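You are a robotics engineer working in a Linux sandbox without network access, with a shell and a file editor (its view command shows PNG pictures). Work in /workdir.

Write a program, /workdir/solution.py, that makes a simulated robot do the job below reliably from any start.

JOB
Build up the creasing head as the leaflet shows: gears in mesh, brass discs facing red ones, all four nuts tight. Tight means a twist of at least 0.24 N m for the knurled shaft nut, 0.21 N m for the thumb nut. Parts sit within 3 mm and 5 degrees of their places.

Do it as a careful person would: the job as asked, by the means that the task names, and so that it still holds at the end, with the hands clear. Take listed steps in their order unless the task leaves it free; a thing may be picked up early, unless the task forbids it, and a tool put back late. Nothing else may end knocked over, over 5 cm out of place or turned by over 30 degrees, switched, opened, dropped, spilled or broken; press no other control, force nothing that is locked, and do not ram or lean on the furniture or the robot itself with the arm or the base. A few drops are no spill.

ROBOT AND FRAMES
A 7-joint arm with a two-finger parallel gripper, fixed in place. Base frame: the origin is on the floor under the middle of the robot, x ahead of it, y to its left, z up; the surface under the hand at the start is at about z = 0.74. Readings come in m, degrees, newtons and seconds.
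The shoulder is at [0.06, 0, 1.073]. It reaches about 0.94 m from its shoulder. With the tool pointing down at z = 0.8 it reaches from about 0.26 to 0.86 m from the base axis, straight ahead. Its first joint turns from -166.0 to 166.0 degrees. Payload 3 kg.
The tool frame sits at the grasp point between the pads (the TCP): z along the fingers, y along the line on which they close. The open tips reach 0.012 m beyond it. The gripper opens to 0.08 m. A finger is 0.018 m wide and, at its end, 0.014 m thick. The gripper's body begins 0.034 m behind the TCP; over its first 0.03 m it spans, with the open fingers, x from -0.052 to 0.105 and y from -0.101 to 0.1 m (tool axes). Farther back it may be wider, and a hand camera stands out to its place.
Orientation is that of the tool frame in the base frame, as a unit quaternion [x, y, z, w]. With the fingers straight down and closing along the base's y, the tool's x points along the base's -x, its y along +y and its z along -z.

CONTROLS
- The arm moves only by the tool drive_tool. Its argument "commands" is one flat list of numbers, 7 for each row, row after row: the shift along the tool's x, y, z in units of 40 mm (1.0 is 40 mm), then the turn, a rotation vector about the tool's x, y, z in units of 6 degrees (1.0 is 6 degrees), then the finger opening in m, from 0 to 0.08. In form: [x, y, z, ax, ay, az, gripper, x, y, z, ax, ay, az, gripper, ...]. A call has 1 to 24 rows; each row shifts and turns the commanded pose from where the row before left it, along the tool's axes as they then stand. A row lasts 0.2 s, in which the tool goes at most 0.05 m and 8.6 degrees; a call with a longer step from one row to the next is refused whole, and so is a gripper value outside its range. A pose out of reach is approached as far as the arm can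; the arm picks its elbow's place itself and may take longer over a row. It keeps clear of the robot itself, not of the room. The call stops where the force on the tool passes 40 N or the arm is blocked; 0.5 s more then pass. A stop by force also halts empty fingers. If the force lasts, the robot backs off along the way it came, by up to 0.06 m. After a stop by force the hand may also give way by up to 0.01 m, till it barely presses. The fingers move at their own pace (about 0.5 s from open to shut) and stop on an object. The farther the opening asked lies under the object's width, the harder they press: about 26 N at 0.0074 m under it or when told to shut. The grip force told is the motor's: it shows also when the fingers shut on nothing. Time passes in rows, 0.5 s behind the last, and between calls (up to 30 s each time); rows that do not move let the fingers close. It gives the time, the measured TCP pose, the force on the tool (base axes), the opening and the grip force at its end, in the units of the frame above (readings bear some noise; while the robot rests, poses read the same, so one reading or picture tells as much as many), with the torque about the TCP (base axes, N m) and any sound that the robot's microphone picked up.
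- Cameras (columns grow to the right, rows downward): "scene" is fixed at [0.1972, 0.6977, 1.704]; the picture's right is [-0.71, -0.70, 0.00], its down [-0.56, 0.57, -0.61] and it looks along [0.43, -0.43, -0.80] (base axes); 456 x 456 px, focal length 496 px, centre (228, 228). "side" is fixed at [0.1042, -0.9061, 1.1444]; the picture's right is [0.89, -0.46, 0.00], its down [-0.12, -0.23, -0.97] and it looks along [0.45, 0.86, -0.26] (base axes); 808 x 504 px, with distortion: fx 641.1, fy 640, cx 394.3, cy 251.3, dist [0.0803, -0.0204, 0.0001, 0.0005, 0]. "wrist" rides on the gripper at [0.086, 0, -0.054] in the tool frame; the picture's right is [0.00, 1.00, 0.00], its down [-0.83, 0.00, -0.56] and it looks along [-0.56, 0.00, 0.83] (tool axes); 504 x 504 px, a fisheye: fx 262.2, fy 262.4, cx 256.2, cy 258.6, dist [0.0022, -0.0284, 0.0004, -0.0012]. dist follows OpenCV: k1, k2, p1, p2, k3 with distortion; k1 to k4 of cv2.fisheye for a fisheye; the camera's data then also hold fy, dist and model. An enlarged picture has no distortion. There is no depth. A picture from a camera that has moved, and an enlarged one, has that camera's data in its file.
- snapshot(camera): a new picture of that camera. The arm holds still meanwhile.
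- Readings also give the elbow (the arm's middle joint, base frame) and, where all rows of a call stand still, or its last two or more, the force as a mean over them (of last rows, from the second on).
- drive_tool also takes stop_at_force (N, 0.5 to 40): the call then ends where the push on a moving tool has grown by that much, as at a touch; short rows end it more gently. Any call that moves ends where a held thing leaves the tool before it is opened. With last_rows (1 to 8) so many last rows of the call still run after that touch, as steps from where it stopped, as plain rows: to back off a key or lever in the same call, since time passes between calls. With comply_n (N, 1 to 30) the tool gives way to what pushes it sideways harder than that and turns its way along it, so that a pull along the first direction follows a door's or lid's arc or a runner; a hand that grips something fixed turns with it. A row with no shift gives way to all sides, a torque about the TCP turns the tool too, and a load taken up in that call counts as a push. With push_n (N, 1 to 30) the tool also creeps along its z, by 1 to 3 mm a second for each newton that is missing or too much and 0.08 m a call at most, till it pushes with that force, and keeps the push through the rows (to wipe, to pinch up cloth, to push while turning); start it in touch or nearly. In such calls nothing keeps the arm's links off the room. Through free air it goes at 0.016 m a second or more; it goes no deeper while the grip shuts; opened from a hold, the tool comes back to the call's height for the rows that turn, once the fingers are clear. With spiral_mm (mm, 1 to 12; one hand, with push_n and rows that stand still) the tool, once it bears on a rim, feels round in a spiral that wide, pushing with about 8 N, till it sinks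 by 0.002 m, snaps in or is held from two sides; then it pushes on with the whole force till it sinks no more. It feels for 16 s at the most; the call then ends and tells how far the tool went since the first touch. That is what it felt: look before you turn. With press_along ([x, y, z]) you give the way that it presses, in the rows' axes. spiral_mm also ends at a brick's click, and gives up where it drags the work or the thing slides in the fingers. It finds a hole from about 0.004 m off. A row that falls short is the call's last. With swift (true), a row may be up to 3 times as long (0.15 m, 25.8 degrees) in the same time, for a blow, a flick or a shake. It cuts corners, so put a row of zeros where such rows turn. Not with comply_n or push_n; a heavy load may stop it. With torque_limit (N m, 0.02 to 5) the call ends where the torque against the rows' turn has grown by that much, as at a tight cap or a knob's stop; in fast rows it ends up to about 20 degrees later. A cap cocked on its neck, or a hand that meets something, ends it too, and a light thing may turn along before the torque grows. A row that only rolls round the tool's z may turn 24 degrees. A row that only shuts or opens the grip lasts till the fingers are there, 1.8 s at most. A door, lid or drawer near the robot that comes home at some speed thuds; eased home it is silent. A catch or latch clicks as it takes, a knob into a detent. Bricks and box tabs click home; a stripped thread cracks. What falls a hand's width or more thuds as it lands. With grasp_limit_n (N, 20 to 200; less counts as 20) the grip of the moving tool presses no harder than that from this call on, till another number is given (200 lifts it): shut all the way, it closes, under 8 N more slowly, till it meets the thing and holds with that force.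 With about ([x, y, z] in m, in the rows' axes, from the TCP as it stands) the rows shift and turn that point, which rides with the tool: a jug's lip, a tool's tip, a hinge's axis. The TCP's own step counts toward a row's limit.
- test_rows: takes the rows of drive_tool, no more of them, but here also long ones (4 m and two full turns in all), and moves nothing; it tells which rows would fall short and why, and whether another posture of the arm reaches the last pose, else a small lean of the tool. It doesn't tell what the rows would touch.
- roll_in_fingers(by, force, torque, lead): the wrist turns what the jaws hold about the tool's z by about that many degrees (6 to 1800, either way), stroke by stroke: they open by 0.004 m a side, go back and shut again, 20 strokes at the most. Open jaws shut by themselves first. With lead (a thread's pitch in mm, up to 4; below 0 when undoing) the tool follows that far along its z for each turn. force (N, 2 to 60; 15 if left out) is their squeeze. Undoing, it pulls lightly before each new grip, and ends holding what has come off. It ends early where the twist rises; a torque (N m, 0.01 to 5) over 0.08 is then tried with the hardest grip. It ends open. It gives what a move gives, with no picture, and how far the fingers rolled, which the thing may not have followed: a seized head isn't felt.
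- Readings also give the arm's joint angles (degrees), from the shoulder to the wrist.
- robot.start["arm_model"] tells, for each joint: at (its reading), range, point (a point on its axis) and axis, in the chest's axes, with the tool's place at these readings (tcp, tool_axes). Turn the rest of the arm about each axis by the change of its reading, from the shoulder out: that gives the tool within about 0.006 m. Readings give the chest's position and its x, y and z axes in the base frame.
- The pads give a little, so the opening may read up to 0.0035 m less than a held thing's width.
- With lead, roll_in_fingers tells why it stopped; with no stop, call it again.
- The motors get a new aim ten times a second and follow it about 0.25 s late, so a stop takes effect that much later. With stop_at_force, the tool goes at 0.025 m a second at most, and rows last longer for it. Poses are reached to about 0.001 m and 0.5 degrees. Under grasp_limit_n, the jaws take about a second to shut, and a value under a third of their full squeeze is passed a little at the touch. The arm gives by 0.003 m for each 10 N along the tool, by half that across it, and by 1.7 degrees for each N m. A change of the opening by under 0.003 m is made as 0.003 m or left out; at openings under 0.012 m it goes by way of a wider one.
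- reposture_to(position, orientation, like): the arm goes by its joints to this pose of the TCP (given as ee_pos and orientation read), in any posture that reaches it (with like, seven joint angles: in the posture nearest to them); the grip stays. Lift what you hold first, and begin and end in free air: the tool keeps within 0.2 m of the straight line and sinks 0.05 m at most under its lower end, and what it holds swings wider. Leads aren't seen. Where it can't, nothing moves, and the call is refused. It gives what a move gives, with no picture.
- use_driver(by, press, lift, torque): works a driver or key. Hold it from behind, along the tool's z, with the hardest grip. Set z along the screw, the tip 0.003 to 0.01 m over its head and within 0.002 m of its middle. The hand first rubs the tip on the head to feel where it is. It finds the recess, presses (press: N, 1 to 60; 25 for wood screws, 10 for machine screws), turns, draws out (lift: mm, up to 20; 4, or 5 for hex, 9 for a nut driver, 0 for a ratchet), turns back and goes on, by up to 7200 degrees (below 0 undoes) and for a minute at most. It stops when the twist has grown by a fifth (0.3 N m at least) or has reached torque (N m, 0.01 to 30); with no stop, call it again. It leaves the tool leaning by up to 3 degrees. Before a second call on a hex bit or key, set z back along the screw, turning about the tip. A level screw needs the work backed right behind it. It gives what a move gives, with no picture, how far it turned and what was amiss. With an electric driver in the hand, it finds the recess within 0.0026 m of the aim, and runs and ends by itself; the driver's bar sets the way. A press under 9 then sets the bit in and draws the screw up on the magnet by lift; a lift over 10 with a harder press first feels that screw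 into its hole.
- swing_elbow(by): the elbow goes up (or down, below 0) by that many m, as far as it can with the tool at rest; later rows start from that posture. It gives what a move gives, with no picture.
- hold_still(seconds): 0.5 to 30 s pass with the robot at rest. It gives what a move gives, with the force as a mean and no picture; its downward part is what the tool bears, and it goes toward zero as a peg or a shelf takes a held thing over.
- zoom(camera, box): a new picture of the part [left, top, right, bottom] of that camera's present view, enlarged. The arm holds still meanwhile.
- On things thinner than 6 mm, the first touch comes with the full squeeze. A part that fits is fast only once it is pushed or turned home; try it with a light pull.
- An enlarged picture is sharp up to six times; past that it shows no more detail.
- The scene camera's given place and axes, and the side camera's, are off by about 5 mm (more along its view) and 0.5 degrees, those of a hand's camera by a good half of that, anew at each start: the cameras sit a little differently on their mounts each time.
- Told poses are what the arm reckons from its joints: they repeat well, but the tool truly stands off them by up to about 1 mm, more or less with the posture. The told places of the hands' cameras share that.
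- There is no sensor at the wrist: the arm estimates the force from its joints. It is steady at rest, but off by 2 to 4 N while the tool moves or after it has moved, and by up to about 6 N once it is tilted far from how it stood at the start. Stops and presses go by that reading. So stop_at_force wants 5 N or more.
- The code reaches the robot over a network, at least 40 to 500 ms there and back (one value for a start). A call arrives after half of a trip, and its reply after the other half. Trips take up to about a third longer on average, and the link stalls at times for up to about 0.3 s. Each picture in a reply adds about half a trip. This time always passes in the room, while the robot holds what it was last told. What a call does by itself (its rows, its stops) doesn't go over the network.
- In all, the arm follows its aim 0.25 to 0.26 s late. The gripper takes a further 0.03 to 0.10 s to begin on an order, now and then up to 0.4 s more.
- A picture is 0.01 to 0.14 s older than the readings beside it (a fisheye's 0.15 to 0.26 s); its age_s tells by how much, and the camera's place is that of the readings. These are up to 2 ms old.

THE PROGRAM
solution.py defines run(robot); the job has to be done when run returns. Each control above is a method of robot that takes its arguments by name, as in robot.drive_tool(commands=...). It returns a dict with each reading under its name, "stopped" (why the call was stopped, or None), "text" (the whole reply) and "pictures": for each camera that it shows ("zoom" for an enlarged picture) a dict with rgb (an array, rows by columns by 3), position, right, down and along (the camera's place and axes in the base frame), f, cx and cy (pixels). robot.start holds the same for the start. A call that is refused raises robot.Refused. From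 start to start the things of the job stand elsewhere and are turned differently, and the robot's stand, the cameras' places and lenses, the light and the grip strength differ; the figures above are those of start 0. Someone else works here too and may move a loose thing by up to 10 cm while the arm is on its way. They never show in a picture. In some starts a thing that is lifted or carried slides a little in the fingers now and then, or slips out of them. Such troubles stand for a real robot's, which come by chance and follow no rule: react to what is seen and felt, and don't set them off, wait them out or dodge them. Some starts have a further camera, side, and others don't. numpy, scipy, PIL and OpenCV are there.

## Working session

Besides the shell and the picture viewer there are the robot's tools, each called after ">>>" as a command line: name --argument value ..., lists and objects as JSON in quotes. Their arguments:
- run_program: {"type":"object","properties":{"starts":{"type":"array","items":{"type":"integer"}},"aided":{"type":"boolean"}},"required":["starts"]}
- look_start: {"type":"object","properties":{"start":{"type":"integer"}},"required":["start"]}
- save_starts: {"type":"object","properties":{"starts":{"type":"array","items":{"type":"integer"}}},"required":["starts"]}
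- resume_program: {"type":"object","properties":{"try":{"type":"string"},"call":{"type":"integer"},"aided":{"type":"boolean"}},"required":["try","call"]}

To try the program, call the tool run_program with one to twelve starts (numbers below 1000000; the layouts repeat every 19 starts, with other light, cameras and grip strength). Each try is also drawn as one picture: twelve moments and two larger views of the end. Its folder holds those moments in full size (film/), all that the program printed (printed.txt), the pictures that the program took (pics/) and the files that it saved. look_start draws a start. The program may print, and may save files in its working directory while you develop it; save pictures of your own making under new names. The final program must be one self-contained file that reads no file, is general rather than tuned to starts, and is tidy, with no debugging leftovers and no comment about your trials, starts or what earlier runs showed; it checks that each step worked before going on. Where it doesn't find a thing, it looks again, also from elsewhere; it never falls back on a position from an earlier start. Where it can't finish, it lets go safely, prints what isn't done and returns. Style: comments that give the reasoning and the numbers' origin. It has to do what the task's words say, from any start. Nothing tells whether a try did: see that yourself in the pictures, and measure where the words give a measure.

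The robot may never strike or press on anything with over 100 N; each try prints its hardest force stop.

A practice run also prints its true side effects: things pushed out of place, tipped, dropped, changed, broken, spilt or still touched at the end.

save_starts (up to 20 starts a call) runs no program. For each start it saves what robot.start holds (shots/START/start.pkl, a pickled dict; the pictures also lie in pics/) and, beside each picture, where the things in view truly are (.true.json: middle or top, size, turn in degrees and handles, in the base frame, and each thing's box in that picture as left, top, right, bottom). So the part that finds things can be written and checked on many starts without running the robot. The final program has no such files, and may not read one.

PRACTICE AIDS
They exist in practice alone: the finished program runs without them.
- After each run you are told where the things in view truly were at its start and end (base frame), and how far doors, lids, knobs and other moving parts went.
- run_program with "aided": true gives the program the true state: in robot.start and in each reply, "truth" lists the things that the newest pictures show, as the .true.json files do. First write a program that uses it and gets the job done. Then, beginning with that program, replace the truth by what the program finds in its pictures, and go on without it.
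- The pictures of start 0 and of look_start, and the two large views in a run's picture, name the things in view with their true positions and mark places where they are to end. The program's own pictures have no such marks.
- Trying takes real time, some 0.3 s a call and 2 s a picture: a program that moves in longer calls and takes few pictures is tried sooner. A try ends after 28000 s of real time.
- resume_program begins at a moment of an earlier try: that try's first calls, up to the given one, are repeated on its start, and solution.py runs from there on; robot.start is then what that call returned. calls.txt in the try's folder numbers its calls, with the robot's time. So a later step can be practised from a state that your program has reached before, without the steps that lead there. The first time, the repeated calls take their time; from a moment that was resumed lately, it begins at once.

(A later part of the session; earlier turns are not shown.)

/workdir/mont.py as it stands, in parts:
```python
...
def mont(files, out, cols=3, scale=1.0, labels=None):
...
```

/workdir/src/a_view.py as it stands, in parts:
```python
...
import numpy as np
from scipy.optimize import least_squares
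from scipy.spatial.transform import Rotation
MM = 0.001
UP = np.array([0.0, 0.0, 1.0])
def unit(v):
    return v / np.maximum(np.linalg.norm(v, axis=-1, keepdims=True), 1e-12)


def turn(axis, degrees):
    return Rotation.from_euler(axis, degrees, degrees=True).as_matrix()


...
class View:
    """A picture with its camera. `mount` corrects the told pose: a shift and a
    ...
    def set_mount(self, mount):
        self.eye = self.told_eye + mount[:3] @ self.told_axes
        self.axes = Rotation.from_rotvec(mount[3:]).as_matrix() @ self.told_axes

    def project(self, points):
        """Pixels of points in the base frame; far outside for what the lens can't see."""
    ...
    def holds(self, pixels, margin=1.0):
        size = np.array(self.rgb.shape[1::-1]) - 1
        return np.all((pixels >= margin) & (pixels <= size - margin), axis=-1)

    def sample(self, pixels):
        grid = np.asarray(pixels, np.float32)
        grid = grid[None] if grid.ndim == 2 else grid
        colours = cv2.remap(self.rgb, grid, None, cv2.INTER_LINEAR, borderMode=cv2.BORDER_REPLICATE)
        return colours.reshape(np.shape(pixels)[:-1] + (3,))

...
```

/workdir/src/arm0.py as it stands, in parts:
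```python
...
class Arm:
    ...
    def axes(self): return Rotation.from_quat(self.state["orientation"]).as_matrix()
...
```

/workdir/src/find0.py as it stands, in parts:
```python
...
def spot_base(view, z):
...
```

View /workdir/v/a.png

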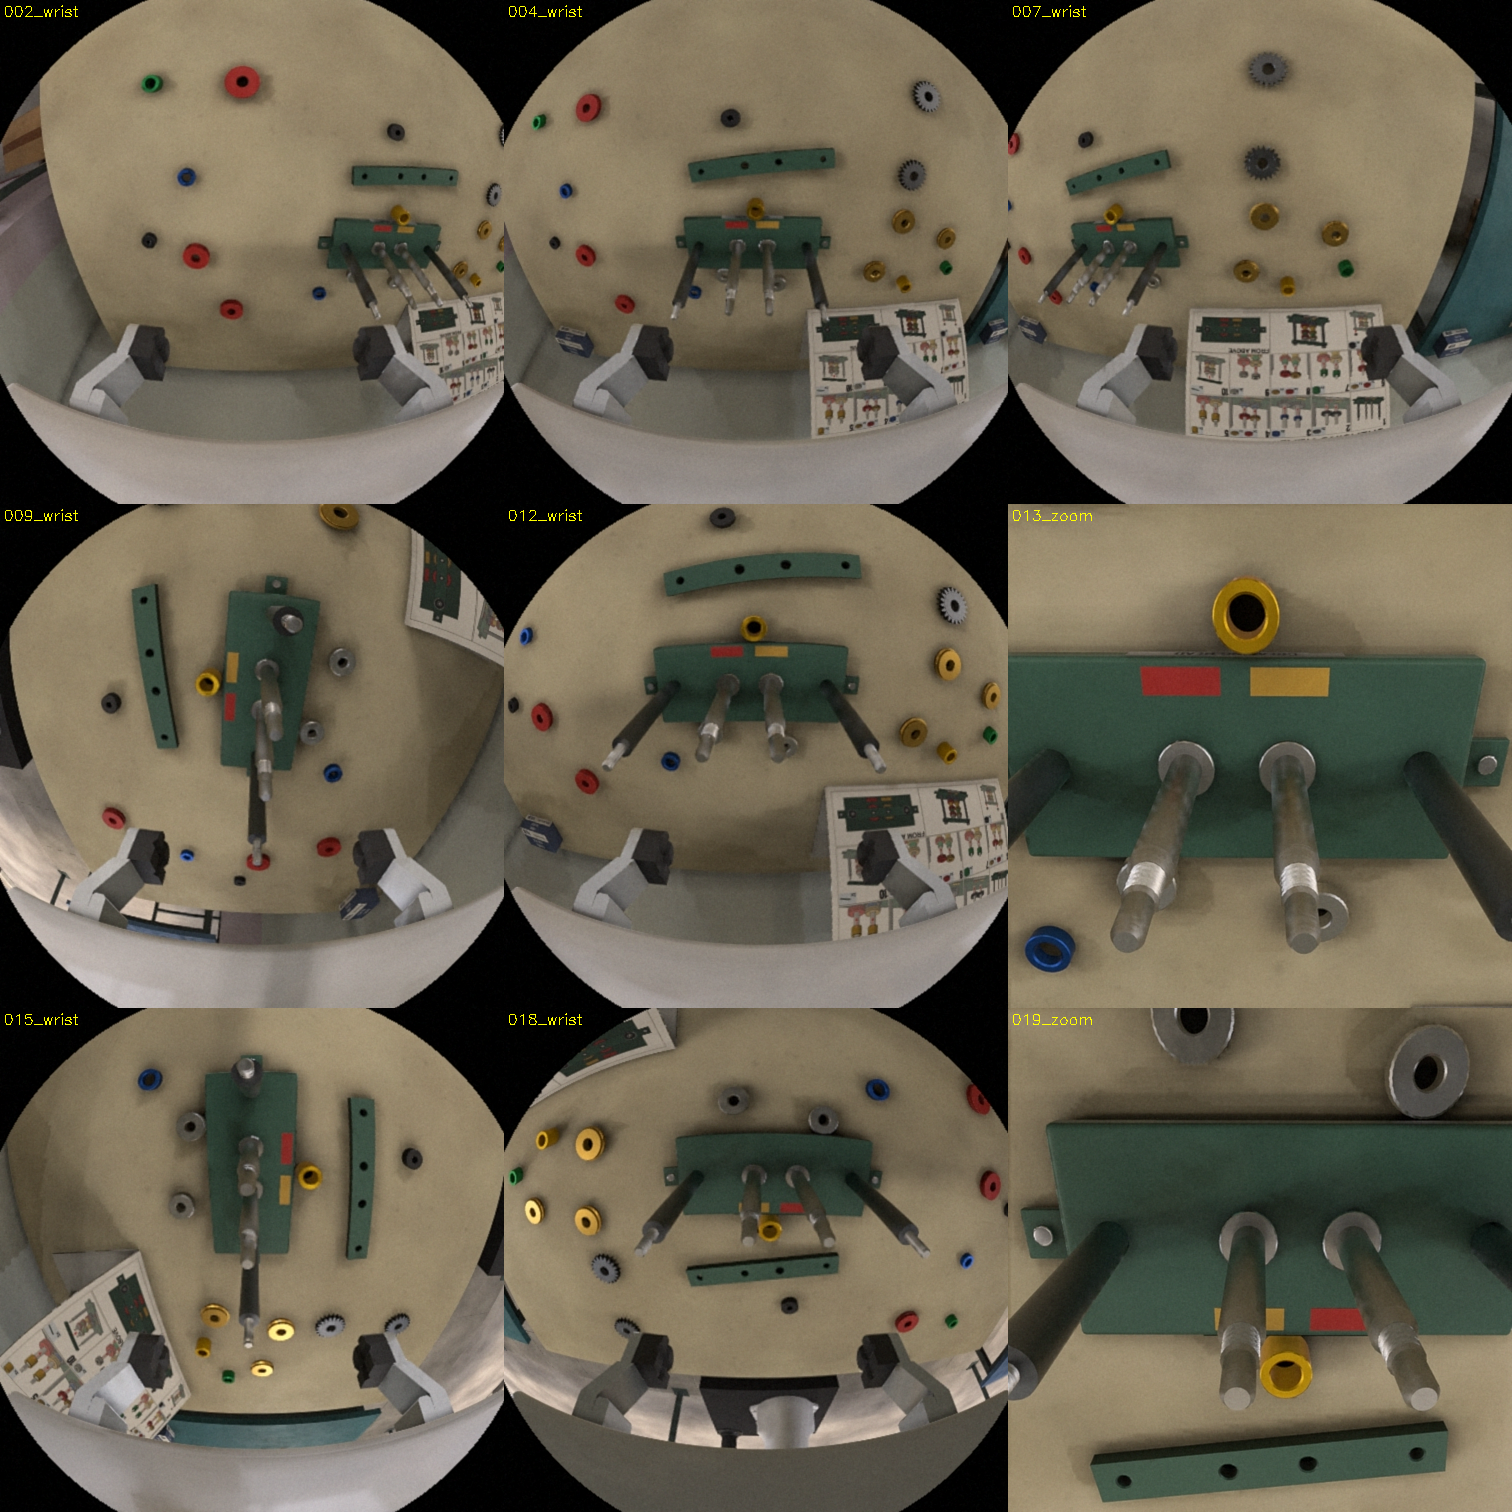

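```bash
cd /workdir; cat > src/b_edges.py <<'E'


# ---------------------------------------------------------------- fitting outlines
# An outline is a list of (points, tangents, outward, key): sample points on an edge, the
# edge's direction, the way out of the body, and the RGB direction in which the colour
# should change on the way out (None: any change counts).

BRIGHTER = np.ones(3) / np.sqrt(3)
LESS_RED = np.array([-0.9, 0.3, 0.3])


def segment(start, end, outward, key=None, count=8):
    start, end = np.asarray(start, float), np.asarray(end, float)
    points = start + np.linspace(0.12, 0.88, count)[:, None] * (end - start)
    return points, np.tile(unit(end - start), (count, 1)), np.tile(outward, (count, 1)), key


def arc(middle, radius, angles, key=None, axes=np.eye(3)):
    """Part of a circle round the z of `axes`; a negative radius is the rim of a hole."""
    cos, sin = np.cos(angles)[:, None], np.sin(angles)[:, None]
    radial = cos * axes[:, 0] + sin * axes[:, 1]
    return middle + abs(radius) * radial, cos * axes[:, 1] - sin * axes[:, 0], np.sign(radius) * radial, key


def flanks(foot, radius, low, high, eye, key=None, count=12):
    """The two lines where an upright cylinder ends as seen from `eye`."""
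    towards = (eye - foot) * [1, 1, 0]
    sine = min(radius / np.linalg.norm(towards), 0.95)
    towards = unit(towards)
    lines = []
    for side in (-1, 1):
        out = sine * towards + side * np.sqrt(1 - sine ** 2) * np.cross(UP, towards)
        lines.append(segment(foot + radius * out + low * UP, foot + radius * out + high * UP, out, key, count))
    return lines


def in_picture(view, outline):
    """Each sample's pixel, the outward normal there, and its colour key."""
    points, tangents, outward = (np.concatenate([edge[k] for edge in outline]) for k in range(3))
    keys = np.concatenate([np.broadcast_to(np.zeros(3) if edge[3] is None else edge[3], edge[0].shape)
                           for edge in outline])
    pixels = view.project(points)
    along = unit(view.project(points + 1e-4 * tangents) - pixels)
    normals = np.stack([along[:, 1], -along[:, 0]], 1)
    normals *= np.sign(np.sum(normals * (view.project(points + 1e-4 * outward) - pixels), 1))[:, None]
    return pixels, normals, keys


def edge_profiles(view, pixels, normals, keys, reach):
    """How sharply the colour changes at each offset (px) along each normal."""
    offsets = np.arange(-np.ceil(reach) - 1, np.ceil(reach) + 1.25, 0.5)
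    line = pixels[:, None] + offsets[:, None] * normals[:, None]
    across = np.stack([-normals[:, 1], normals[:, 0]], 1)[:, None]
    rgb = sum(view.sample(line + shift * across) for shift in (-1, 0, 1)) / 3
    slope = gaussian_filter1d(rgb, 2.0, axis=1, order=1, mode="nearest")
    keyed = np.einsum("nok,nk->no", slope, keys)
    return offsets, np.where(keys.any(1)[:, None], np.maximum(keyed, 0), np.linalg.norm(slope, axis=2))


def find_edges(view, outline, reach):
    """The pixels of the picture's edges nearest the outline, their normals and weights."""
    pixels, normals, keys = in_picture(view, outline)
    offsets, strength = edge_profiles(view, pixels, normals, keys, reach)
    inner = strength[:, 1:-1]
    peaks = (inner > strength[:, :-2]) & (inner >= strength[:, 2:])
    best = np.argmax(inner * peaks * np.exp(-(offsets[1:-1] / reach) ** 2), 1)
    row = np.arange(len(best))
    left, top, right = (strength[row, best + k] for k in range(3))
    offset = offsets[best + 1] + 0.25 * (left - right) / np.minimum(left - 2 * top + right, -1e-6)
    # The grain makes slopes of about 0.5 grey levels a step; from 3 on an edge counts fully.
    weight = np.clip((top - 0.5) / 2.5, 0, 1) * peaks[row, best] * view.holds(pixels, 3)
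    return pixels + np.clip(offset, -reach, reach)[:, None] * normals, normals, weight


def fit_outlines(model, guess, spread, reaches):
    """Moves the parameters till the outlines of model(parameters), a list of (view, outline),
    lie on the pictures' edges. `spread` is how far each may be expected off its guess.
    Gives the parameters and, for each view, which samples found their edge."""
    guess, spread = np.asarray(guess, float), np.asarray(spread, float)
    scaled = np.zeros(len(guess))

    def misses(values):
        return np.concatenate([
            np.sum((view.project(np.concatenate([edge[0] for edge in outline])) - target) * normals, 1)
            for (view, outline), (target, normals, _) in zip(model(guess + spread * values), found)])

    for reach in reaches:
        found = [find_edges(view, outline, reach) for view, outline in model(guess + spread * scaled)]
        trust = np.concatenate([weight for _, _, weight in found])
        miss = misses(scaled)
        slopes = np.stack([(misses(scaled + 1e-3 * row) - miss) / 1e-3 for row in np.eye(len(guess))], 1)
        slopes[trust == 0] = 0
        step = np.zeros(len(guess))
        for _ in range(8):
            # Edges of other things are outliers: their weight falls off with the miss.
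            weight = trust / (1 + ((miss + slopes @ step) / (0.3 * reach)) ** 2) ** 2
            normal = (slopes.T * weight) @ slopes + np.eye(len(guess))
            step = np.linalg.solve(normal, -(slopes.T * weight) @ miss - scaled)
        scaled += step
    hits = (np.abs(misses(scaled)) < 0.6 * reaches[-1]) & (trust > 0.2)
    return guess + spread * scaled, np.split(hits, np.cumsum([len(f[2]) for f in found])[:-1])
E
sed -i 's/^from scipy.optimize import least_squares/from scipy.ndimage import gaussian_filter1d/' src/a_view.py
cat > devlib.py <<'E'
import glob,json,pickle,os
import numpy as np, cv2
np.set_printoptions(precision=4,suppress=True,linewidth=220)
def load(path):
    d=json.load(open(path.replace('.png','.json')))
    for k in ('position','right','down','along','dist'):
        if k in d: d[k]=np.array(d[k],float)
    d['rgb']=cv2.imread(path)[:,:,::-1].copy(); d['path']=path; return d
def pics(run,kind=''): return [load(p) for p in sorted(glob.glob(f'{run}/pics/*{kind}.png')) if '000_' not in os.path.basename(p)]
def draw(view,outline,hits=None,s=2,box=None):
    im=cv2.resize(np.ascontiguousarray(view.rgb[:,:,::-1]).astype(np.uint8),None,fx=s,fy=s,interpolation=cv2.INTER_CUBIC)
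    u=view.project(np.concatenate([e[0] for e in outline]))
    for k,p in enumerate(u):
        if abs(p).max()<3000: cv2.circle(im,tuple(int(round(x)) for x in ((p+.5)*s-.5)*16),16,(0,255,0) if hits is None or hits[k] else (255,0,255),-1,cv2.LINE_AA,4)
    return im if box is None else im[box[1]*s:box[3]*s,box[0]*s:box[2]*s]
E
cat > t_base.py <<'E'
from devlib import *; from mont import mont
for f in ('a_view','b_edges','find0'): exec(open(f'src/{f}.py').read())
import sys
names='lx0 lx1 ly0 ly1 post rpost zsh shaft rshaft rwash zwash ztip rtip zstud rstud px py pz'.split()
D0=np.array([-46,-34,7,43,90,9,145,25,8,14,3,159,3.5,171,3.0,50,110,-1])*MM
def outline(D,B,yaw,eye):
    lx0,lx1,ly0,ly1,post,rpost,zsh,shaft,rshaft,rwash,zwash,ztip,rtip,zstud,rstud,px,py,pz=D
    R=turn('z',yaw); W=lambda *p:B+R@np.array(p); o=[]
    for s in (-1,1):
        o+=[segment(W(lx0,s*ly0,0),W(lx0,s*ly1,0),-R[:,0],LESS_RED,12),segment(W(lx1,s*ly0,0),W(lx1,s*ly1,0),R[:,0],LESS_RED,12),
            segment(W(lx0,s*ly0,0),W(lx1,s*ly0,0),-s*R[:,1],LESS_RED,6),segment(W(lx0,s*ly1,0),W(lx1,s*ly1,0),s*R[:,1],LESS_RED,6)]
        o+=flanks(W(0,s*post,0),rpost,0.01,zsh,eye,BRIGHTER,16)+flanks(W(0,s*shaft,0),rshaft,0.0,0.115,eye,None,10)
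        a=np.linspace(0,2*np.pi,20,endpoint=False)
        o+=[arc(W(0,s*shaft,zwash),rwash,a,-BRIGHTER),arc(W(0,s*shaft,ztip),rtip,a),arc(W(0,s*post,zstud),rstud,a),arc(W(0,s*post,zsh),rpost,a)]
        o+=[segment(W(s*px,-py,pz),W(s*px,py,pz),s*R[:,0],-LESS_RED,20),segment(W(-px,s*py,pz),W(px,s*py,pz),s*R[:,1],-LESS_RED,10)]
    return o
if __name__=='__main__':
  for n in map(int,sys.argv[1:]):
    P=pics(f'surv/{n}'); V=[View(p) for p in P[3:]]
    _,(B,yaw)=spot_base(V[1],0.755)
    def m1(q):
        for v in V: v.set_mount(q[:6])
        return [(v,outline(D0,q[6:9],q[9],v.eye)) for v in V]
    q,h=fit_outlines(m1,[0]*6+[*B,yaw],[.003]*3+[.005]*3+[.005,.005,.002,1],[10,8,6,4,3,2,2])
    print(n,'mount',q[:3]*1000,np.degrees(q[3:6]),'B',q[6:],[round(x.mean(),2) for x in h])
    def m2(r):
        for k,v in enumerate(V): v.set_mount(q[:6]+r[18+6*k:24+6*k])
        return [(v,outline(r[:18],q[6:9],q[9],v.eye)) for v in V]
    sp=np.array([.002]*18+[.0004,.0004,.0004,.001,.001,.001]*len(V))
    r,h=fit_outlines(m2,list(D0)+[0]*6*len(V),sp,[4,3,2,2,1.5])
    print('  ',' '.join(f'{a}={b*1000:.1f}' for a,b in zip(names,r)))
    mont([draw(v,o,hh) for (v,o),hh in zip(m2(r),h)],'v/a.png',3,0.66)
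E
time python3 t_base.py 0 1 2 3 5 6 7 4
```

```text
0 mount [-1.2104 -0.943  -3.5444] [-0.654  -0.0404 -0.0813] B [0.6613 0.0494 0.7538 0.2918] [np.float64(0.69), np.float64(0.74), np.float64(0.52), np.float64(0.72), np.float64(0.69), np.float64(0.39)]
   lx0=-45.8 lx1=-33.5 ly0=6.8 ly1=43.2 post=91.1 rpost=8.5 zsh=143.9 shaft=24.9 rshaft=7.9 rwash=13.8 zwash=3.4 ztip=159.1 rtip=3.5 zstud=170.7 rstud=2.8 px=49.9 py=114.5 pz=-2.7
1 mount [ 0.7434 -0.3768  0.2201] [-0.0693 -0.2796 -0.2022] B [ 0.7105 -0.0004  0.7552  0.1272] [np.float64(0.69), np.float64(0.73), np.float64(0.53), np.float64(0.73), np.float64(0.71), np.float64(0.44)]
   lx0=-46.0 lx1=-33.8 ly0=6.9 ly1=43.2 post=91.5 rpost=8.6 zsh=143.8 shaft=24.9 rshaft=7.9 rwash=13.7 zwash=2.9 ztip=158.9 rtip=3.5 zstud=169.4 rstud=4.0 px=50.0 py=114.9 pz=-2.8
2 mount [-0.7985  2.7389  4.3906] [-0.3817 -0.0925 -0.068 ] B [ 0.66   -0.199   0.7558 -0.0149] [np.float64(0.72), np.float64(0.71), np.float64(0.51), np.float64(0.75), np.float64(0.63), np.float64(0.42)]
   lx0=-46.1 lx1=-33.8 ly0=6.9 ly1=43.2 post=91.4 rpost=8.6 zsh=143.6 shaft=24.9 rshaft=7.9 rwash=13.8 zwash=2.5 ztip=158.9 rtip=3.5 zstud=170.5 rstud=2.9 px=49.8 py=114.7 pz=-3.1
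3 mount [0.3307 2.8616 0.7574] [-0.327   0.0466  0.0712] B [0.6596 0.1495 0.7546 0.1328] [np.float64(0.74), np.float64(0.74), np.float64(0.53), np.float64(0.74), np.float64(0.68), np.float64(0.43)]
   lx0=-46.0 lx1=-33.8 ly0=6.9 ly1=43.2 post=91.4 rpost=8.6 zsh=143.7 shaft=24.9 rshaft=8.0 rwash=13.9 zwash=2.9 ztip=158.9 rtip=3.5 zstud=170.6 rstud=2.8 px=49.9 py=114.8 pz=-3.0
5 mount [1.5895 3.8223 0.9921] [-0.4674 -0.1171 -0.0713] B [ 0.7111  0.0994  0.7544 -0.1004] [np.float64(0.66), np.float64(0.72), np.float64(0.53), np.float64(0.71), np.float64(0.66), np.float64(0.42)]
   lx0=-46.0 lx1=-33.6 ly0=6.8 ly1=43.2 post=91.2 rpost=8.5 zsh=143.8 shaft=24.8 rshaft=7.9 rwash=13.8 zwash=3.0 ztip=158.9 rtip=3.5 zstud=170.6 rstud=2.8 px=49.9 py=114.5 pz=-2.6
6 mount [ 0.5353 -0.1095 -4.6676] [-0.5187  0.0518  0.0483] B [0.7101 0.0002 0.7534 0.0348] [np.float64(0.75), np.float64(0.76), np.float64(0.51), np.float64(0.75), np.float64(0.77), np.float64(0.38)]
   lx0=-45.9 lx1=-33.8 ly0=6.9 ly1=43.0 post=90.9 rpost=8.6 zsh=143.6 shaft=24.8 rshaft=7.9 rwash=13.8 zwash=2.9 ztip=158.8 rtip=3.5 zstud=170.5 rstud=2.9 px=49.8 py=114.5 pz=-3.2
7 mount [1.3955 0.4575 2.0776] [-0.2619 -0.2226 -0.1168] B [0.6598 0.0502 0.7556 0.319 ] [np.float64(0.76), np.float64(0.72), np.float64(0.54), np.float64(0.72), np.float64(0.69), np.float64(0.43)]
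   lx0=-46.0 lx1=-33.6 ly0=6.8 ly1=43.3 post=91.3 rpost=8.5 zsh=143.8 shaft=24.9 rshaft=7.9 rwash=13.9 zwash=3.1 ztip=158.9 rtip=3.4 zstud=170.7 rstud=2.7 px=49.9 py=114.7 pz=-2.5
4 mount [-1.9483  2.1699  2.6894] [-0.2076  0.1606  0.0621] B [ 0.6609  0.0505  0.7555 -0.2878] [np.float64(0.64), np.float64(0.73), np.float64(0.49), np.float64(0.75), np.float64(0.66), np.float64(0.43)]
   lx0=-45.9 lx1=-33.7 ly0=6.9 ly1=43.2 post=91.1 rpost=8.6 zsh=143.8 shaft=24.8 rshaft=7.9 rwash=13.9 zwash=2.8 ztip=159.0 rtip=3.4 zstud=170.7 rstud=2.7 px=49.9 py=114.7 pz=-2.6
real	0m43.115s
user	0m46.955s
sys	0m0.776s
```

View /workdir/v/a.png

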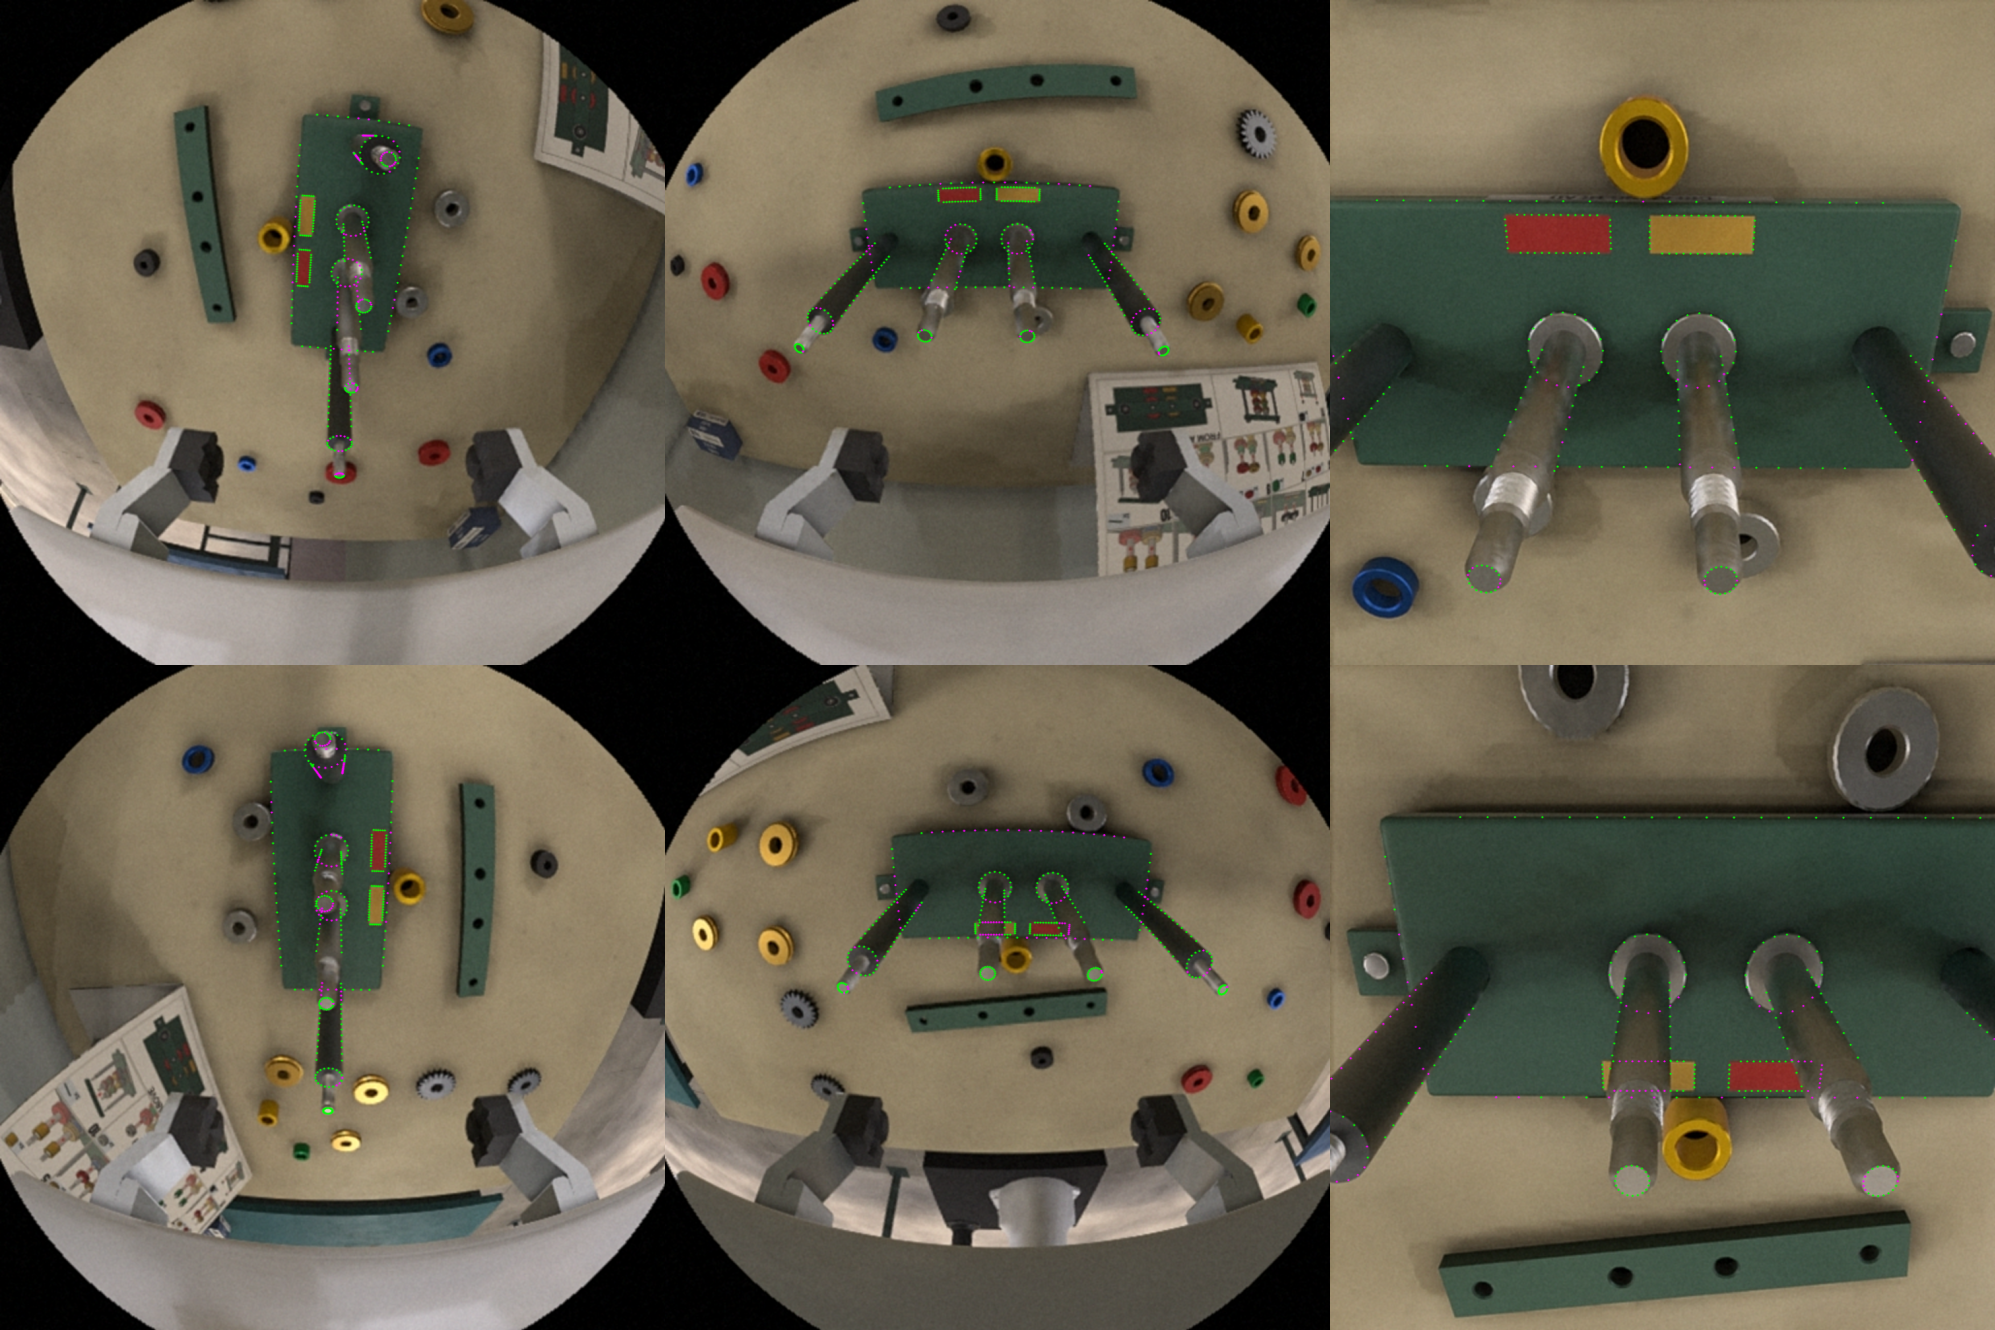

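```bash
cd /workdir; sed -i 's/^D0=.*/D0=np.array([-46,-33.8,6.9,43.1,92,8.8,144,25,8,14,3,159,3.5,171,2.8,50,115,-2.5])*MM/; s/for p in P\[3:\]/for p in P/; s/spot_base(V\[1\]/spot_base(V[4]/' t_base.py
cat >> t_base.py <<'E'
    def m3(r):
        for k,v in enumerate(V): v.set_mount(q[:6]+r[6*k:6+6*k])
        return [(v,outline(D0,q[6:9],q[9],v.eye)) for v in V]
    if n in (0,4):
      for v in V:
        v.set_mount(q[:6]); r,h=fit_outlines(lambda b:[(v,outline(D0,b[:3],b[3],v.eye))],q[6:],[.002]*3+[.5],[3,2,1.5])
        print('      ',(r[:3]-q[6:9])*1000,r[3]-q[9])
E
sed -i 's/\[round(x.mean(),2) for x in h\]/np.array([x.mean() for x in h]).round(2)/' t_base.py; time python3 t_base.py 0 1 2 3 18 4
```

```text
0 mount [-1.227  -1.9574 -5.1441] [-0.3998  0.0043 -0.2947] B [0.6611 0.0495 0.7534 0.0168] [0.74 0.78 0.76 0.73 0.84 0.63 0.77 0.8  0.55]
   lx0=-46.1 lx1=-33.7 ly0=6.8 ly1=43.4 post=92.1 rpost=8.6 zsh=143.5 shaft=25.1 rshaft=7.9 rwash=13.9 zwash=3.2 ztip=158.7 rtip=3.5 zstud=170.7 rstud=3.0 px=50.2 py=115.2 pz=-2.6
       [ 0.1887  0.5578 -0.9063] 0.06223251906937102
       [ 0.0277 -0.505  -0.589 ] 0.06205914267828831
       [ 0.7317 -0.9659 -0.7652] -0.01044329833819262
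       [-0.1426  0.0743  0.1218] -0.07180134348537827
       [-0.2146 -0.0132 -0.066 ] -0.002298014796266337
       [0.0639 0.1518 0.074 ] 0.006194290137136193
       [ 0.2208 -0.1399 -0.1246] -0.003947489119000325
       [ 0.0523  0.0014 -0.045 ] -0.07669682935071287
       [ 0.2248 -0.187   0.7931] 0.023118434494859664
1 mount [ 0.8563 -0.9502 -0.6882] [ 0.0861 -0.2342 -0.2962] B [ 0.7105 -0.0003  0.7549 -0.0322] [0.77 0.8  0.74 0.73 0.85 0.65 0.78 0.84 0.56]
   lx0=-46.2 lx1=-33.9 ly0=6.9 ly1=43.4 post=92.1 rpost=8.7 zsh=143.4 shaft=25.1 rshaft=8.0 rwash=13.9 zwash=2.8 ztip=158.7 rtip=3.5 zstud=170.6 rstud=2.9 px=50.2 py=115.3 pz=-2.9
2 mount [-1.1624  1.9977  2.9618] [-0.1389 -0.1939  0.0289] B [ 0.66   -0.1991  0.7555  0.109 ] [0.77 0.78 0.75 0.76 0.83 0.62 0.8  0.8  0.51]
   lx0=-46.3 lx1=-34.0 ly0=6.9 ly1=43.4 post=92.1 rpost=8.7 zsh=143.5 shaft=25.1 rshaft=8.0 rwash=13.9 zwash=2.6 ztip=158.6 rtip=3.5 zstud=170.7 rstud=2.9 px=50.1 py=115.2 pz=-3.1
3 mount [ 0.4924  2.1416 -0.2963] [-0.1299  0.1209 -0.032 ] B [ 0.6596  0.1495  0.7541 -0.0112] [0.77 0.82 0.8  0.8  0.84 0.63 0.8  0.83 0.55]
   lx0=-46.2 lx1=-33.9 ly0=6.9 ly1=43.3 post=92.1 rpost=8.7 zsh=143.4 shaft=25.1 rshaft=8.0 rwash=14.0 zwash=2.8 ztip=158.6 rtip=3.5 zstud=170.7 rstud=2.8 px=50.1 py=115.3 pz=-3.0
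18 mount [-0.1356  3.4916 -1.3053] [-0.2755 -0.3561 -0.1703] B [  0.4311  -0.5728   0.7532 -45.0851] [0.81 0.79 0.75 0.8  0.83 0.65 0.81 0.82 0.57]
   lx0=-46.2 lx1=-33.8 ly0=6.9 ly1=43.4 post=92.0 rpost=8.6 zsh=143.5 shaft=25.0 rshaft=8.0 rwash=13.9 zwash=2.8 ztip=158.7 rtip=3.5 zstud=170.7 rstud=2.8 px=50.2 py=115.2 pz=-2.7
4 mount [-2.9868  1.1598  1.0744] [ 0.079  -0.1409  0.3608] B [0.661  0.0504 0.7551 0.0684] [0.76 0.81 0.78 0.75 0.85 0.64 0.82 0.77 0.58]
   lx0=-46.2 lx1=-33.9 ly0=6.9 ly1=43.4 post=92.2 rpost=8.7 zsh=143.4 shaft=25.1 rshaft=8.0 rwash=14.1 zwash=2.7 ztip=158.6 rtip=3.5 zstud=170.7 rstud=2.7 px=50.1 py=115.4 pz=-2.8
       [ 0.1691  0.629  -0.4571] 0.017874920610197256
       [-0.3164 -0.5911 -0.1233] 0.16022479257259845
       [ 0.2514 -0.4599 -0.5104] 0.08203397187508449
       [-0.5567  0.2199 -0.1281] -0.0023606885400069
       [-0.1382  0.0295  0.0396] 0.05295947227506992
       [0.0606 0.0989 0.1155] -0.01271820869847086
       [ 0.1189 -0.0005 -0.1762] -0.0124331797710907
       [0.1598 0.0544 0.1295] -0.0104370263584408
       [-0.0005 -0.0495  0.0995] 0.0014643945727476904
real	0m40.108s
user	0m42.769s
sys	0m0.575s
```

```bash
cd /workdir; cat > t_fing.py <<'E'
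from t_base import *
D0[:]=np.array([-46.15,-33.85,6.85,43.2,92,8.7,143.5,25,8,14,2.8,158.7,3.5,170.7,2.8,50.1,115.1,-2.8])*MM
def fingers(F,p,R,w):
    za,zb,yp,slope=F; xa=.0088; o=[]; T=lambda *q:p+R@np.array(q)
    for s in (-1,1):
        y=s*w/2
        o+=[segment(T(xa,y+s*.0005,za),T(xa,y+s*.008,za),R[:,2],BRIGHTER,8),segment(T(-xa,y+s*.001,zb),T(-xa,y+s*.007,zb),-R[:,0],BRIGHTER,8),
            segment(T(xa,y+s*(yp-slope),-.005),T(xa,y+s*(yp+slope),.011),s*R[:,1],BRIGHTER,12)]
    return o
if __name__=='__main__':
  A=[]
  for n in range(19):
    P=pics(f'surv/{n}'); V=[View(p) for p in P]; log=pickle.load(open(f'surv/{n}/trace.pkl','rb'))
    st=[l[4] for l in log if l[1] in('snapshot','zoom')]
    _,(B,yaw)=spot_base(V[4],0.755); B[2]=0.7543; c0=[v.centre.copy() for v in V]
    def m1(q):
        for v,c in zip(V,c0): v.set_mount(q[:6]); v.centre=c+(q[10:12] if v.model else 0)
        return [(v,outline(D0,q[6:9],q[9],v.eye)) for v in V]
    q,h=fit_outlines(m1,[0]*6+[*B,yaw,0,0],[.003]*3+[.005]*3+[.005,.005,.00001,1,.5,.5],[10,6,3,2,1.5])
    m1(q)
    def m2(F): return [(v,fingers(F,np.array(s['ee_pos']),Rotation.from_quat(s['orientation']).as_matrix(),s['gripper_width'])) for v,s in zip(V,st) if v.model]
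    F,h=fit_outlines(m2,[.012,-.0065,.0085,0],[.002]*4,[8,4,2,1.5])
    rel=[Rotation.from_quat(s['orientation']).as_matrix().T@(v.told_eye-s['ee_pos']) for v,s in zip(V,st)]
    A.append([*q[:3]*1000,*np.degrees(q[3:6]),*q[10:],*F*1000]); print(n,np.round(A[-1],2),np.mean(h).round(2),(np.mean(rel,0)*1000).round(1),(np.std(rel,0)*1000).round(2))
  print(np.mean(A,0).round(2),np.std(A,0).round(2),sep='\n')
  mont([draw(v,o,hh,4,(100,300,420,400)) for (v,o),hh in zip(m2(F),h)][:4],'v/a.png',1,1)
E
time python3 t_fing.py
```

```text
0 [-1.18 -1.46 -5.5  -0.45  0.06 -0.32 -0.3  -0.24 10.55 -3.94  8.33 -0.15] 0.58 [ 86.1  -0.1 -54.2] [0.62 0.45 0.17]
1 [ 0.96 -1.37  0.13  0.04 -0.19 -0.31 -0.19 -0.23 10.87 -4.14  9.06 -0.04] 0.57 [ 86.3   0.5 -54.2] [0.36 0.49 0.24]
2 [-1.05  1.1   4.27 -0.15 -0.16  0.03 -0.11 -0.16 10.06 -5.17  9.47 -0.15] 0.6 [ 86.2   0.  -53.9] [0.25 0.45 0.3 ]
3 [ 0.59  2.11 -0.16 -0.16  0.16 -0.05 -0.16 -0.2  10.52 -4.49  9.57 -0.  ] 0.7 [ 86.4  -0.1 -54.3] [0.46 0.73 0.15]
4 [-2.79  0.66  2.05  0.02 -0.07  0.34 -0.27 -0.27 10.59 -4.21  9.29 -0.17] 0.65 [ 86.2   0.3 -54.1] [0.31 0.51 0.18]
5 [ 1.29  3.05 -0.44 -0.26 -0.18 -0.04 -0.17 -0.25  9.93 -4.71  8.95 -0.25] 0.45 [ 86.3   0.2 -53.9] [0.52 0.35 0.3 ]
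6 [ 0.33 -0.66 -7.73 -0.2   0.06 -0.   -0.17  0.02  9.56 -4.97  9.06 -0.08] 0.73 [ 85.8   0.1 -53.8] [0.34 0.28 0.3 ]
7 [ 1.77 -0.74  2.12 -0.14 -0.04 -0.37 -0.23 -0.23 10.31 -4.58  9.2  -0.07] 0.74 [ 86.3   0.2 -54. ] [0.41 0.37 0.18]
8 [-3.59  0.66  3.45 -0.15  0.15 -0.   -0.29 -0.16 10.99 -3.74  8.53 -0.05] 0.6 [ 86.2   0.4 -54.1] [0.37 0.44 0.17]
9 [ 2.09 -0.43  4.4  -0.17 -0.09  0.07 -0.13 -0.23 10.46 -4.3   8.98 -0.03] 0.62 [ 86.2   0.1 -54.2] [0.52 0.44 0.23]
10 [ 1.15  0.35  1.   -0.23 -0.04 -0.26 -0.15 -0.27 10.76 -4.32 10.1  -0.18] 0.52 [ 86.4   0.3 -54.3] [0.67 0.67 0.12]
11 [ 2.6   0.59  3.21 -0.36 -0.06  0.01 -0.16 -0.17 10.77 -4.14  9.41 -0.11] 0.8 [ 86.4   0.  -54.3] [0.35 0.53 0.08]
12 [-1.1   1.74  0.01 -0.07  0.11  0.05 -0.18 -0.24 10.84 -4.05  9.32 -0.16] 0.57 [ 86.5   0.1 -54.2] [0.19 0.52 0.31]
13 [-2.71  0.57  1.87 -0.23  0.32  0.02 -0.16 -0.2  10.46 -4.4   9.44 -0.03] 0.69 [ 86.1  -0.1 -54.2] [0.42 0.49 0.1 ]
14 [ 1.38  0.2  -6.42 -0.22  0.07  0.18 -0.19 -0.14 10.22 -4.75  9.26 -0.11] 0.77 [ 86.1   0.3 -54.1] [0.42 0.41 0.23]
15 [ 0.27  1.11  3.71  0.07 -0.02 -0.17 -0.13 -0.21 11.14 -4.09 10.32 -0.09] 0.58 [ 86.4   0.1 -54.1] [0.6  0.64 0.15]
16 [-3.71  0.05  4.91 -0.1  -0.15  0.32 -0.29  0.04 10.77 -4.29  9.23 -0.1 ] 0.49 [ 86.4   0.3 -54.1] [0.57 0.58 0.12]
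17 [-1.63 -1.92  0.77 -0.43 -0.31 -0.19 -0.22 -0.2   7.88 -6.25  9.13 -0.11] 0.44 [ 86.    0.2 -54. ] [0.39 0.33 0.14]
18 [-0.05  3.92 -1.96 -0.29 -0.31 -0.19 -0.21 -0.14 10.41 -4.43  9.67 -0.17] 0.75 [ 86.9   0.2 -53.8] [0.57 0.59 0.19]
[-0.28  0.5   0.51 -0.18 -0.04 -0.05 -0.19 -0.18 10.37 -4.47  9.28 -0.11]
[1.88 1.46 3.57 0.14 0.16 0.2  0.06 0.08 0.7  0.54 0.45 0.06]
real	0m29.843s
user	0m29.118s
sys	0m0.688s
```

View /workdir/v/a.png

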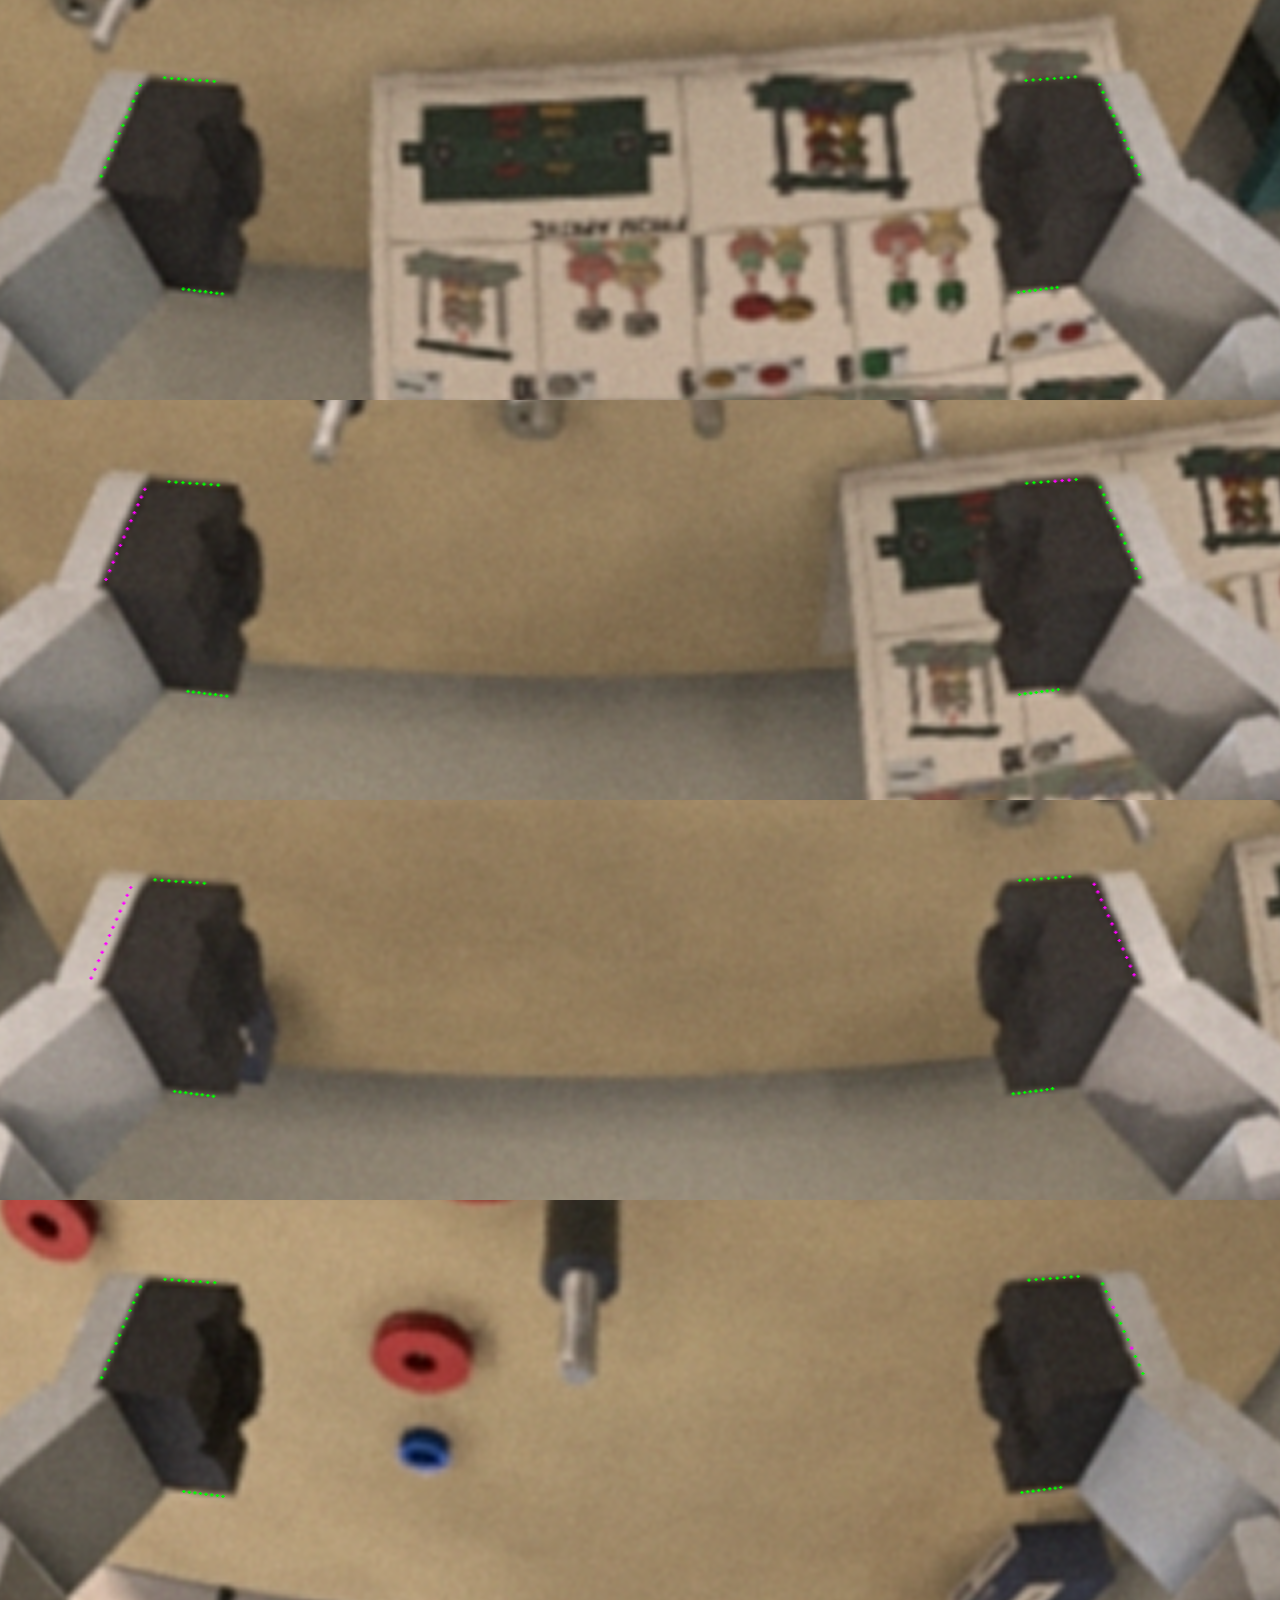

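```bash
cd /workdir; cat > t_x.py <<'E'
from t_base import *
al=[]
for n in range(19):
    P=pics(f'surv/{n}'); V=[View(p) for p in P]; log=pickle.load(open(f'surv/{n}/trace.pkl','rb'))
    st=[l[4] for l in log if l[1] in('snapshot','zoom')]
    al+=[v.told_axes@Rotation.from_quat(s['orientation']).as_matrix() for v,s in zip(V,st)]
A=Rotation.from_matrix(al).mean().as_matrix(); print(A, np.degrees((Rotation.from_matrix(al)*Rotation.from_matrix(A).inv()).as_rotvec().std(0)))
for n in (0,1,18):
    P=pics(f'surv/{n}'); V=[View(p) for p in P]; log=pickle.load(open(f'surv/{n}/trace.pkl','rb'))
    st=[l[4] for l in log if l[1] in('snapshot','zoom')]
    for v,s in zip(V,st):
        R=v.told_axes.T@A; t=v.told_eye-R@[.0862,0,-.0541]
        print(t,s['ee_pos'],(t-s['ee_pos'])*1000,Rotation.from_matrix(R.T@Rotation.from_quat(s['orientation']).as_matrix()).as_rotvec(degrees=True).round(2))
    print()
E
python3 t_x.py
```

```text
[[-0.002   1.      0.0003]
 [-0.8268 -0.0015 -0.5626]
 [-0.5626 -0.0014  0.8268]] [0.0741 0.1279 0.1361]
[ 0.5274 -0.2097  1.08  ] [0.5262, -0.2101, 1.0801] [ 1.1731  0.374  -0.0831] [-0.02 -0.04  0.08]
[0.5269 0.0482 1.0803] [0.5264, 0.0485, 1.0803] [ 0.5001 -0.2597 -0.0399] [-0.01 -0.01  0.06]
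[0.527  0.3082 1.0798] [0.5265, 0.3091, 1.0798] [ 0.5389 -0.8755  0.0224] [0.17 0.03 0.07]
[0.6665 0.0493 0.9997] [0.666, 0.0495, 0.9993] [ 0.4569 -0.1596  0.4336] [ 0.01 -0.03  0.16]
[0.6663 0.05   0.9994] [0.6661, 0.0504, 0.9994] [ 0.212  -0.4229 -0.0209] [-0.03  0.   -0.14]
[0.6663 0.05   0.9995] [0.6661, 0.0504, 0.9994] [ 0.212  -0.4466  0.0791] [-0.03  0.   -0.15]
[0.6663 0.0498 1.0003] [0.6658, 0.0502, 1.0002] [ 0.4931 -0.3768  0.1216] [ 0.09 -0.1  -0.18]
[0.6667 0.0492 0.9998] [0.6659, 0.0493, 0.9995] [ 0.803  -0.0806  0.2782] [ 0.03  0.02 -0.2 ]
[0.6667 0.0492 0.9998] [0.6659, 0.0493, 0.9995] [ 0.803  -0.0632  0.2782] [ 0.03  0.02 -0.21]

[0.5673 0.2554 1.0804] [0.5672, 0.2551, 1.0802] [0.0985 0.2685 0.1628] [0.12 0.22 0.16]
[ 0.57   -0.0046  1.0797] [0.5697, -0.0058, 1.0797] [0.2899 1.2284 0.0483] [-0.23 -0.02  0.14]
[ 0.5719 -0.2645  1.0801] [0.5716, -0.2653, 1.0795] [0.2975 0.7957 0.5601] [-0.26  0.11  0.14]
[ 0.7107 -0.0033  0.9997] [0.7102, -0.0042, 1.0001] [ 0.4874  0.8909 -0.3966] [ 0.04 -0.02  0.53]
[ 0.7106 -0.0034  0.9997] [0.7104, -0.0041, 0.9996] [0.1767 0.6991 0.074 ] [-0.08 -0.02 -0.09]
[ 0.7106 -0.0034  0.9998] [0.7104, -0.0041, 0.9996] [0.1806 0.6864 0.1801] [-0.08 -0.01 -0.1 ]
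[ 0.7103 -0.0031  0.9994] [0.7101, -0.003, 0.9996] [ 0.1834 -0.1204 -0.1878] [-0.05 -0.12 -0.1 ]
[ 0.7102 -0.004   0.9999] [0.7098, -0.0033, 0.9995] [ 0.3893 -0.6881  0.4052] [ 0.13  0.03 -0.06]
[ 0.7102 -0.004   0.9999] [0.7098, -0.0033, 0.9995] [ 0.3893 -0.6845  0.4052] [ 0.13  0.03 -0.06]

[ 0.5156 -0.2916  1.0804] [0.5163, -0.2925, 1.0803] [-0.6846  0.8626  0.0541] [0.01 0.12 0.35]
[ 0.3302 -0.4747  1.0803] [0.3314, -0.4759, 1.0802] [-1.1977  1.1677  0.1336] [-0.25  0.09 -0.01]
[ 0.1472 -0.6571  1.0799] [0.147, -0.6584, 1.0803] [ 0.188   1.2626 -0.3767] [ 0.07 -0.05  0.09]
[ 0.4313 -0.5743  1.0003] [0.4309, -0.575, 1.0005] [ 0.4462  0.7389 -0.2411] [ 0.15 -0.14  0.35]
[ 0.4296 -0.5742  1.0004] [0.4302, -0.5748, 1.0006] [-0.6252  0.5703 -0.21  ] [0.   0.09 0.15]
[ 0.4296 -0.5742  1.0004] [0.4302, -0.5748, 1.0006] [-0.627   0.5701 -0.2117] [0.01 0.09 0.15]
[ 0.4291 -0.5746  1.    ] [0.4299, -0.5746, 1.0005] [-0.7807 -0.003  -0.4851] [-0.08 -0.03 -0.13]
[ 0.4299 -0.5749  1.    ] [0.4303, -0.5746, 1.0006] [-0.3934 -0.2982 -0.6359] [-0.05 -0.07 -0.13]
[ 0.4299 -0.5749  1.    ] [0.4303, -0.5746, 1.0006] [-0.3789 -0.2801 -0.6318] [-0.05 -0.07 -0.14]
```

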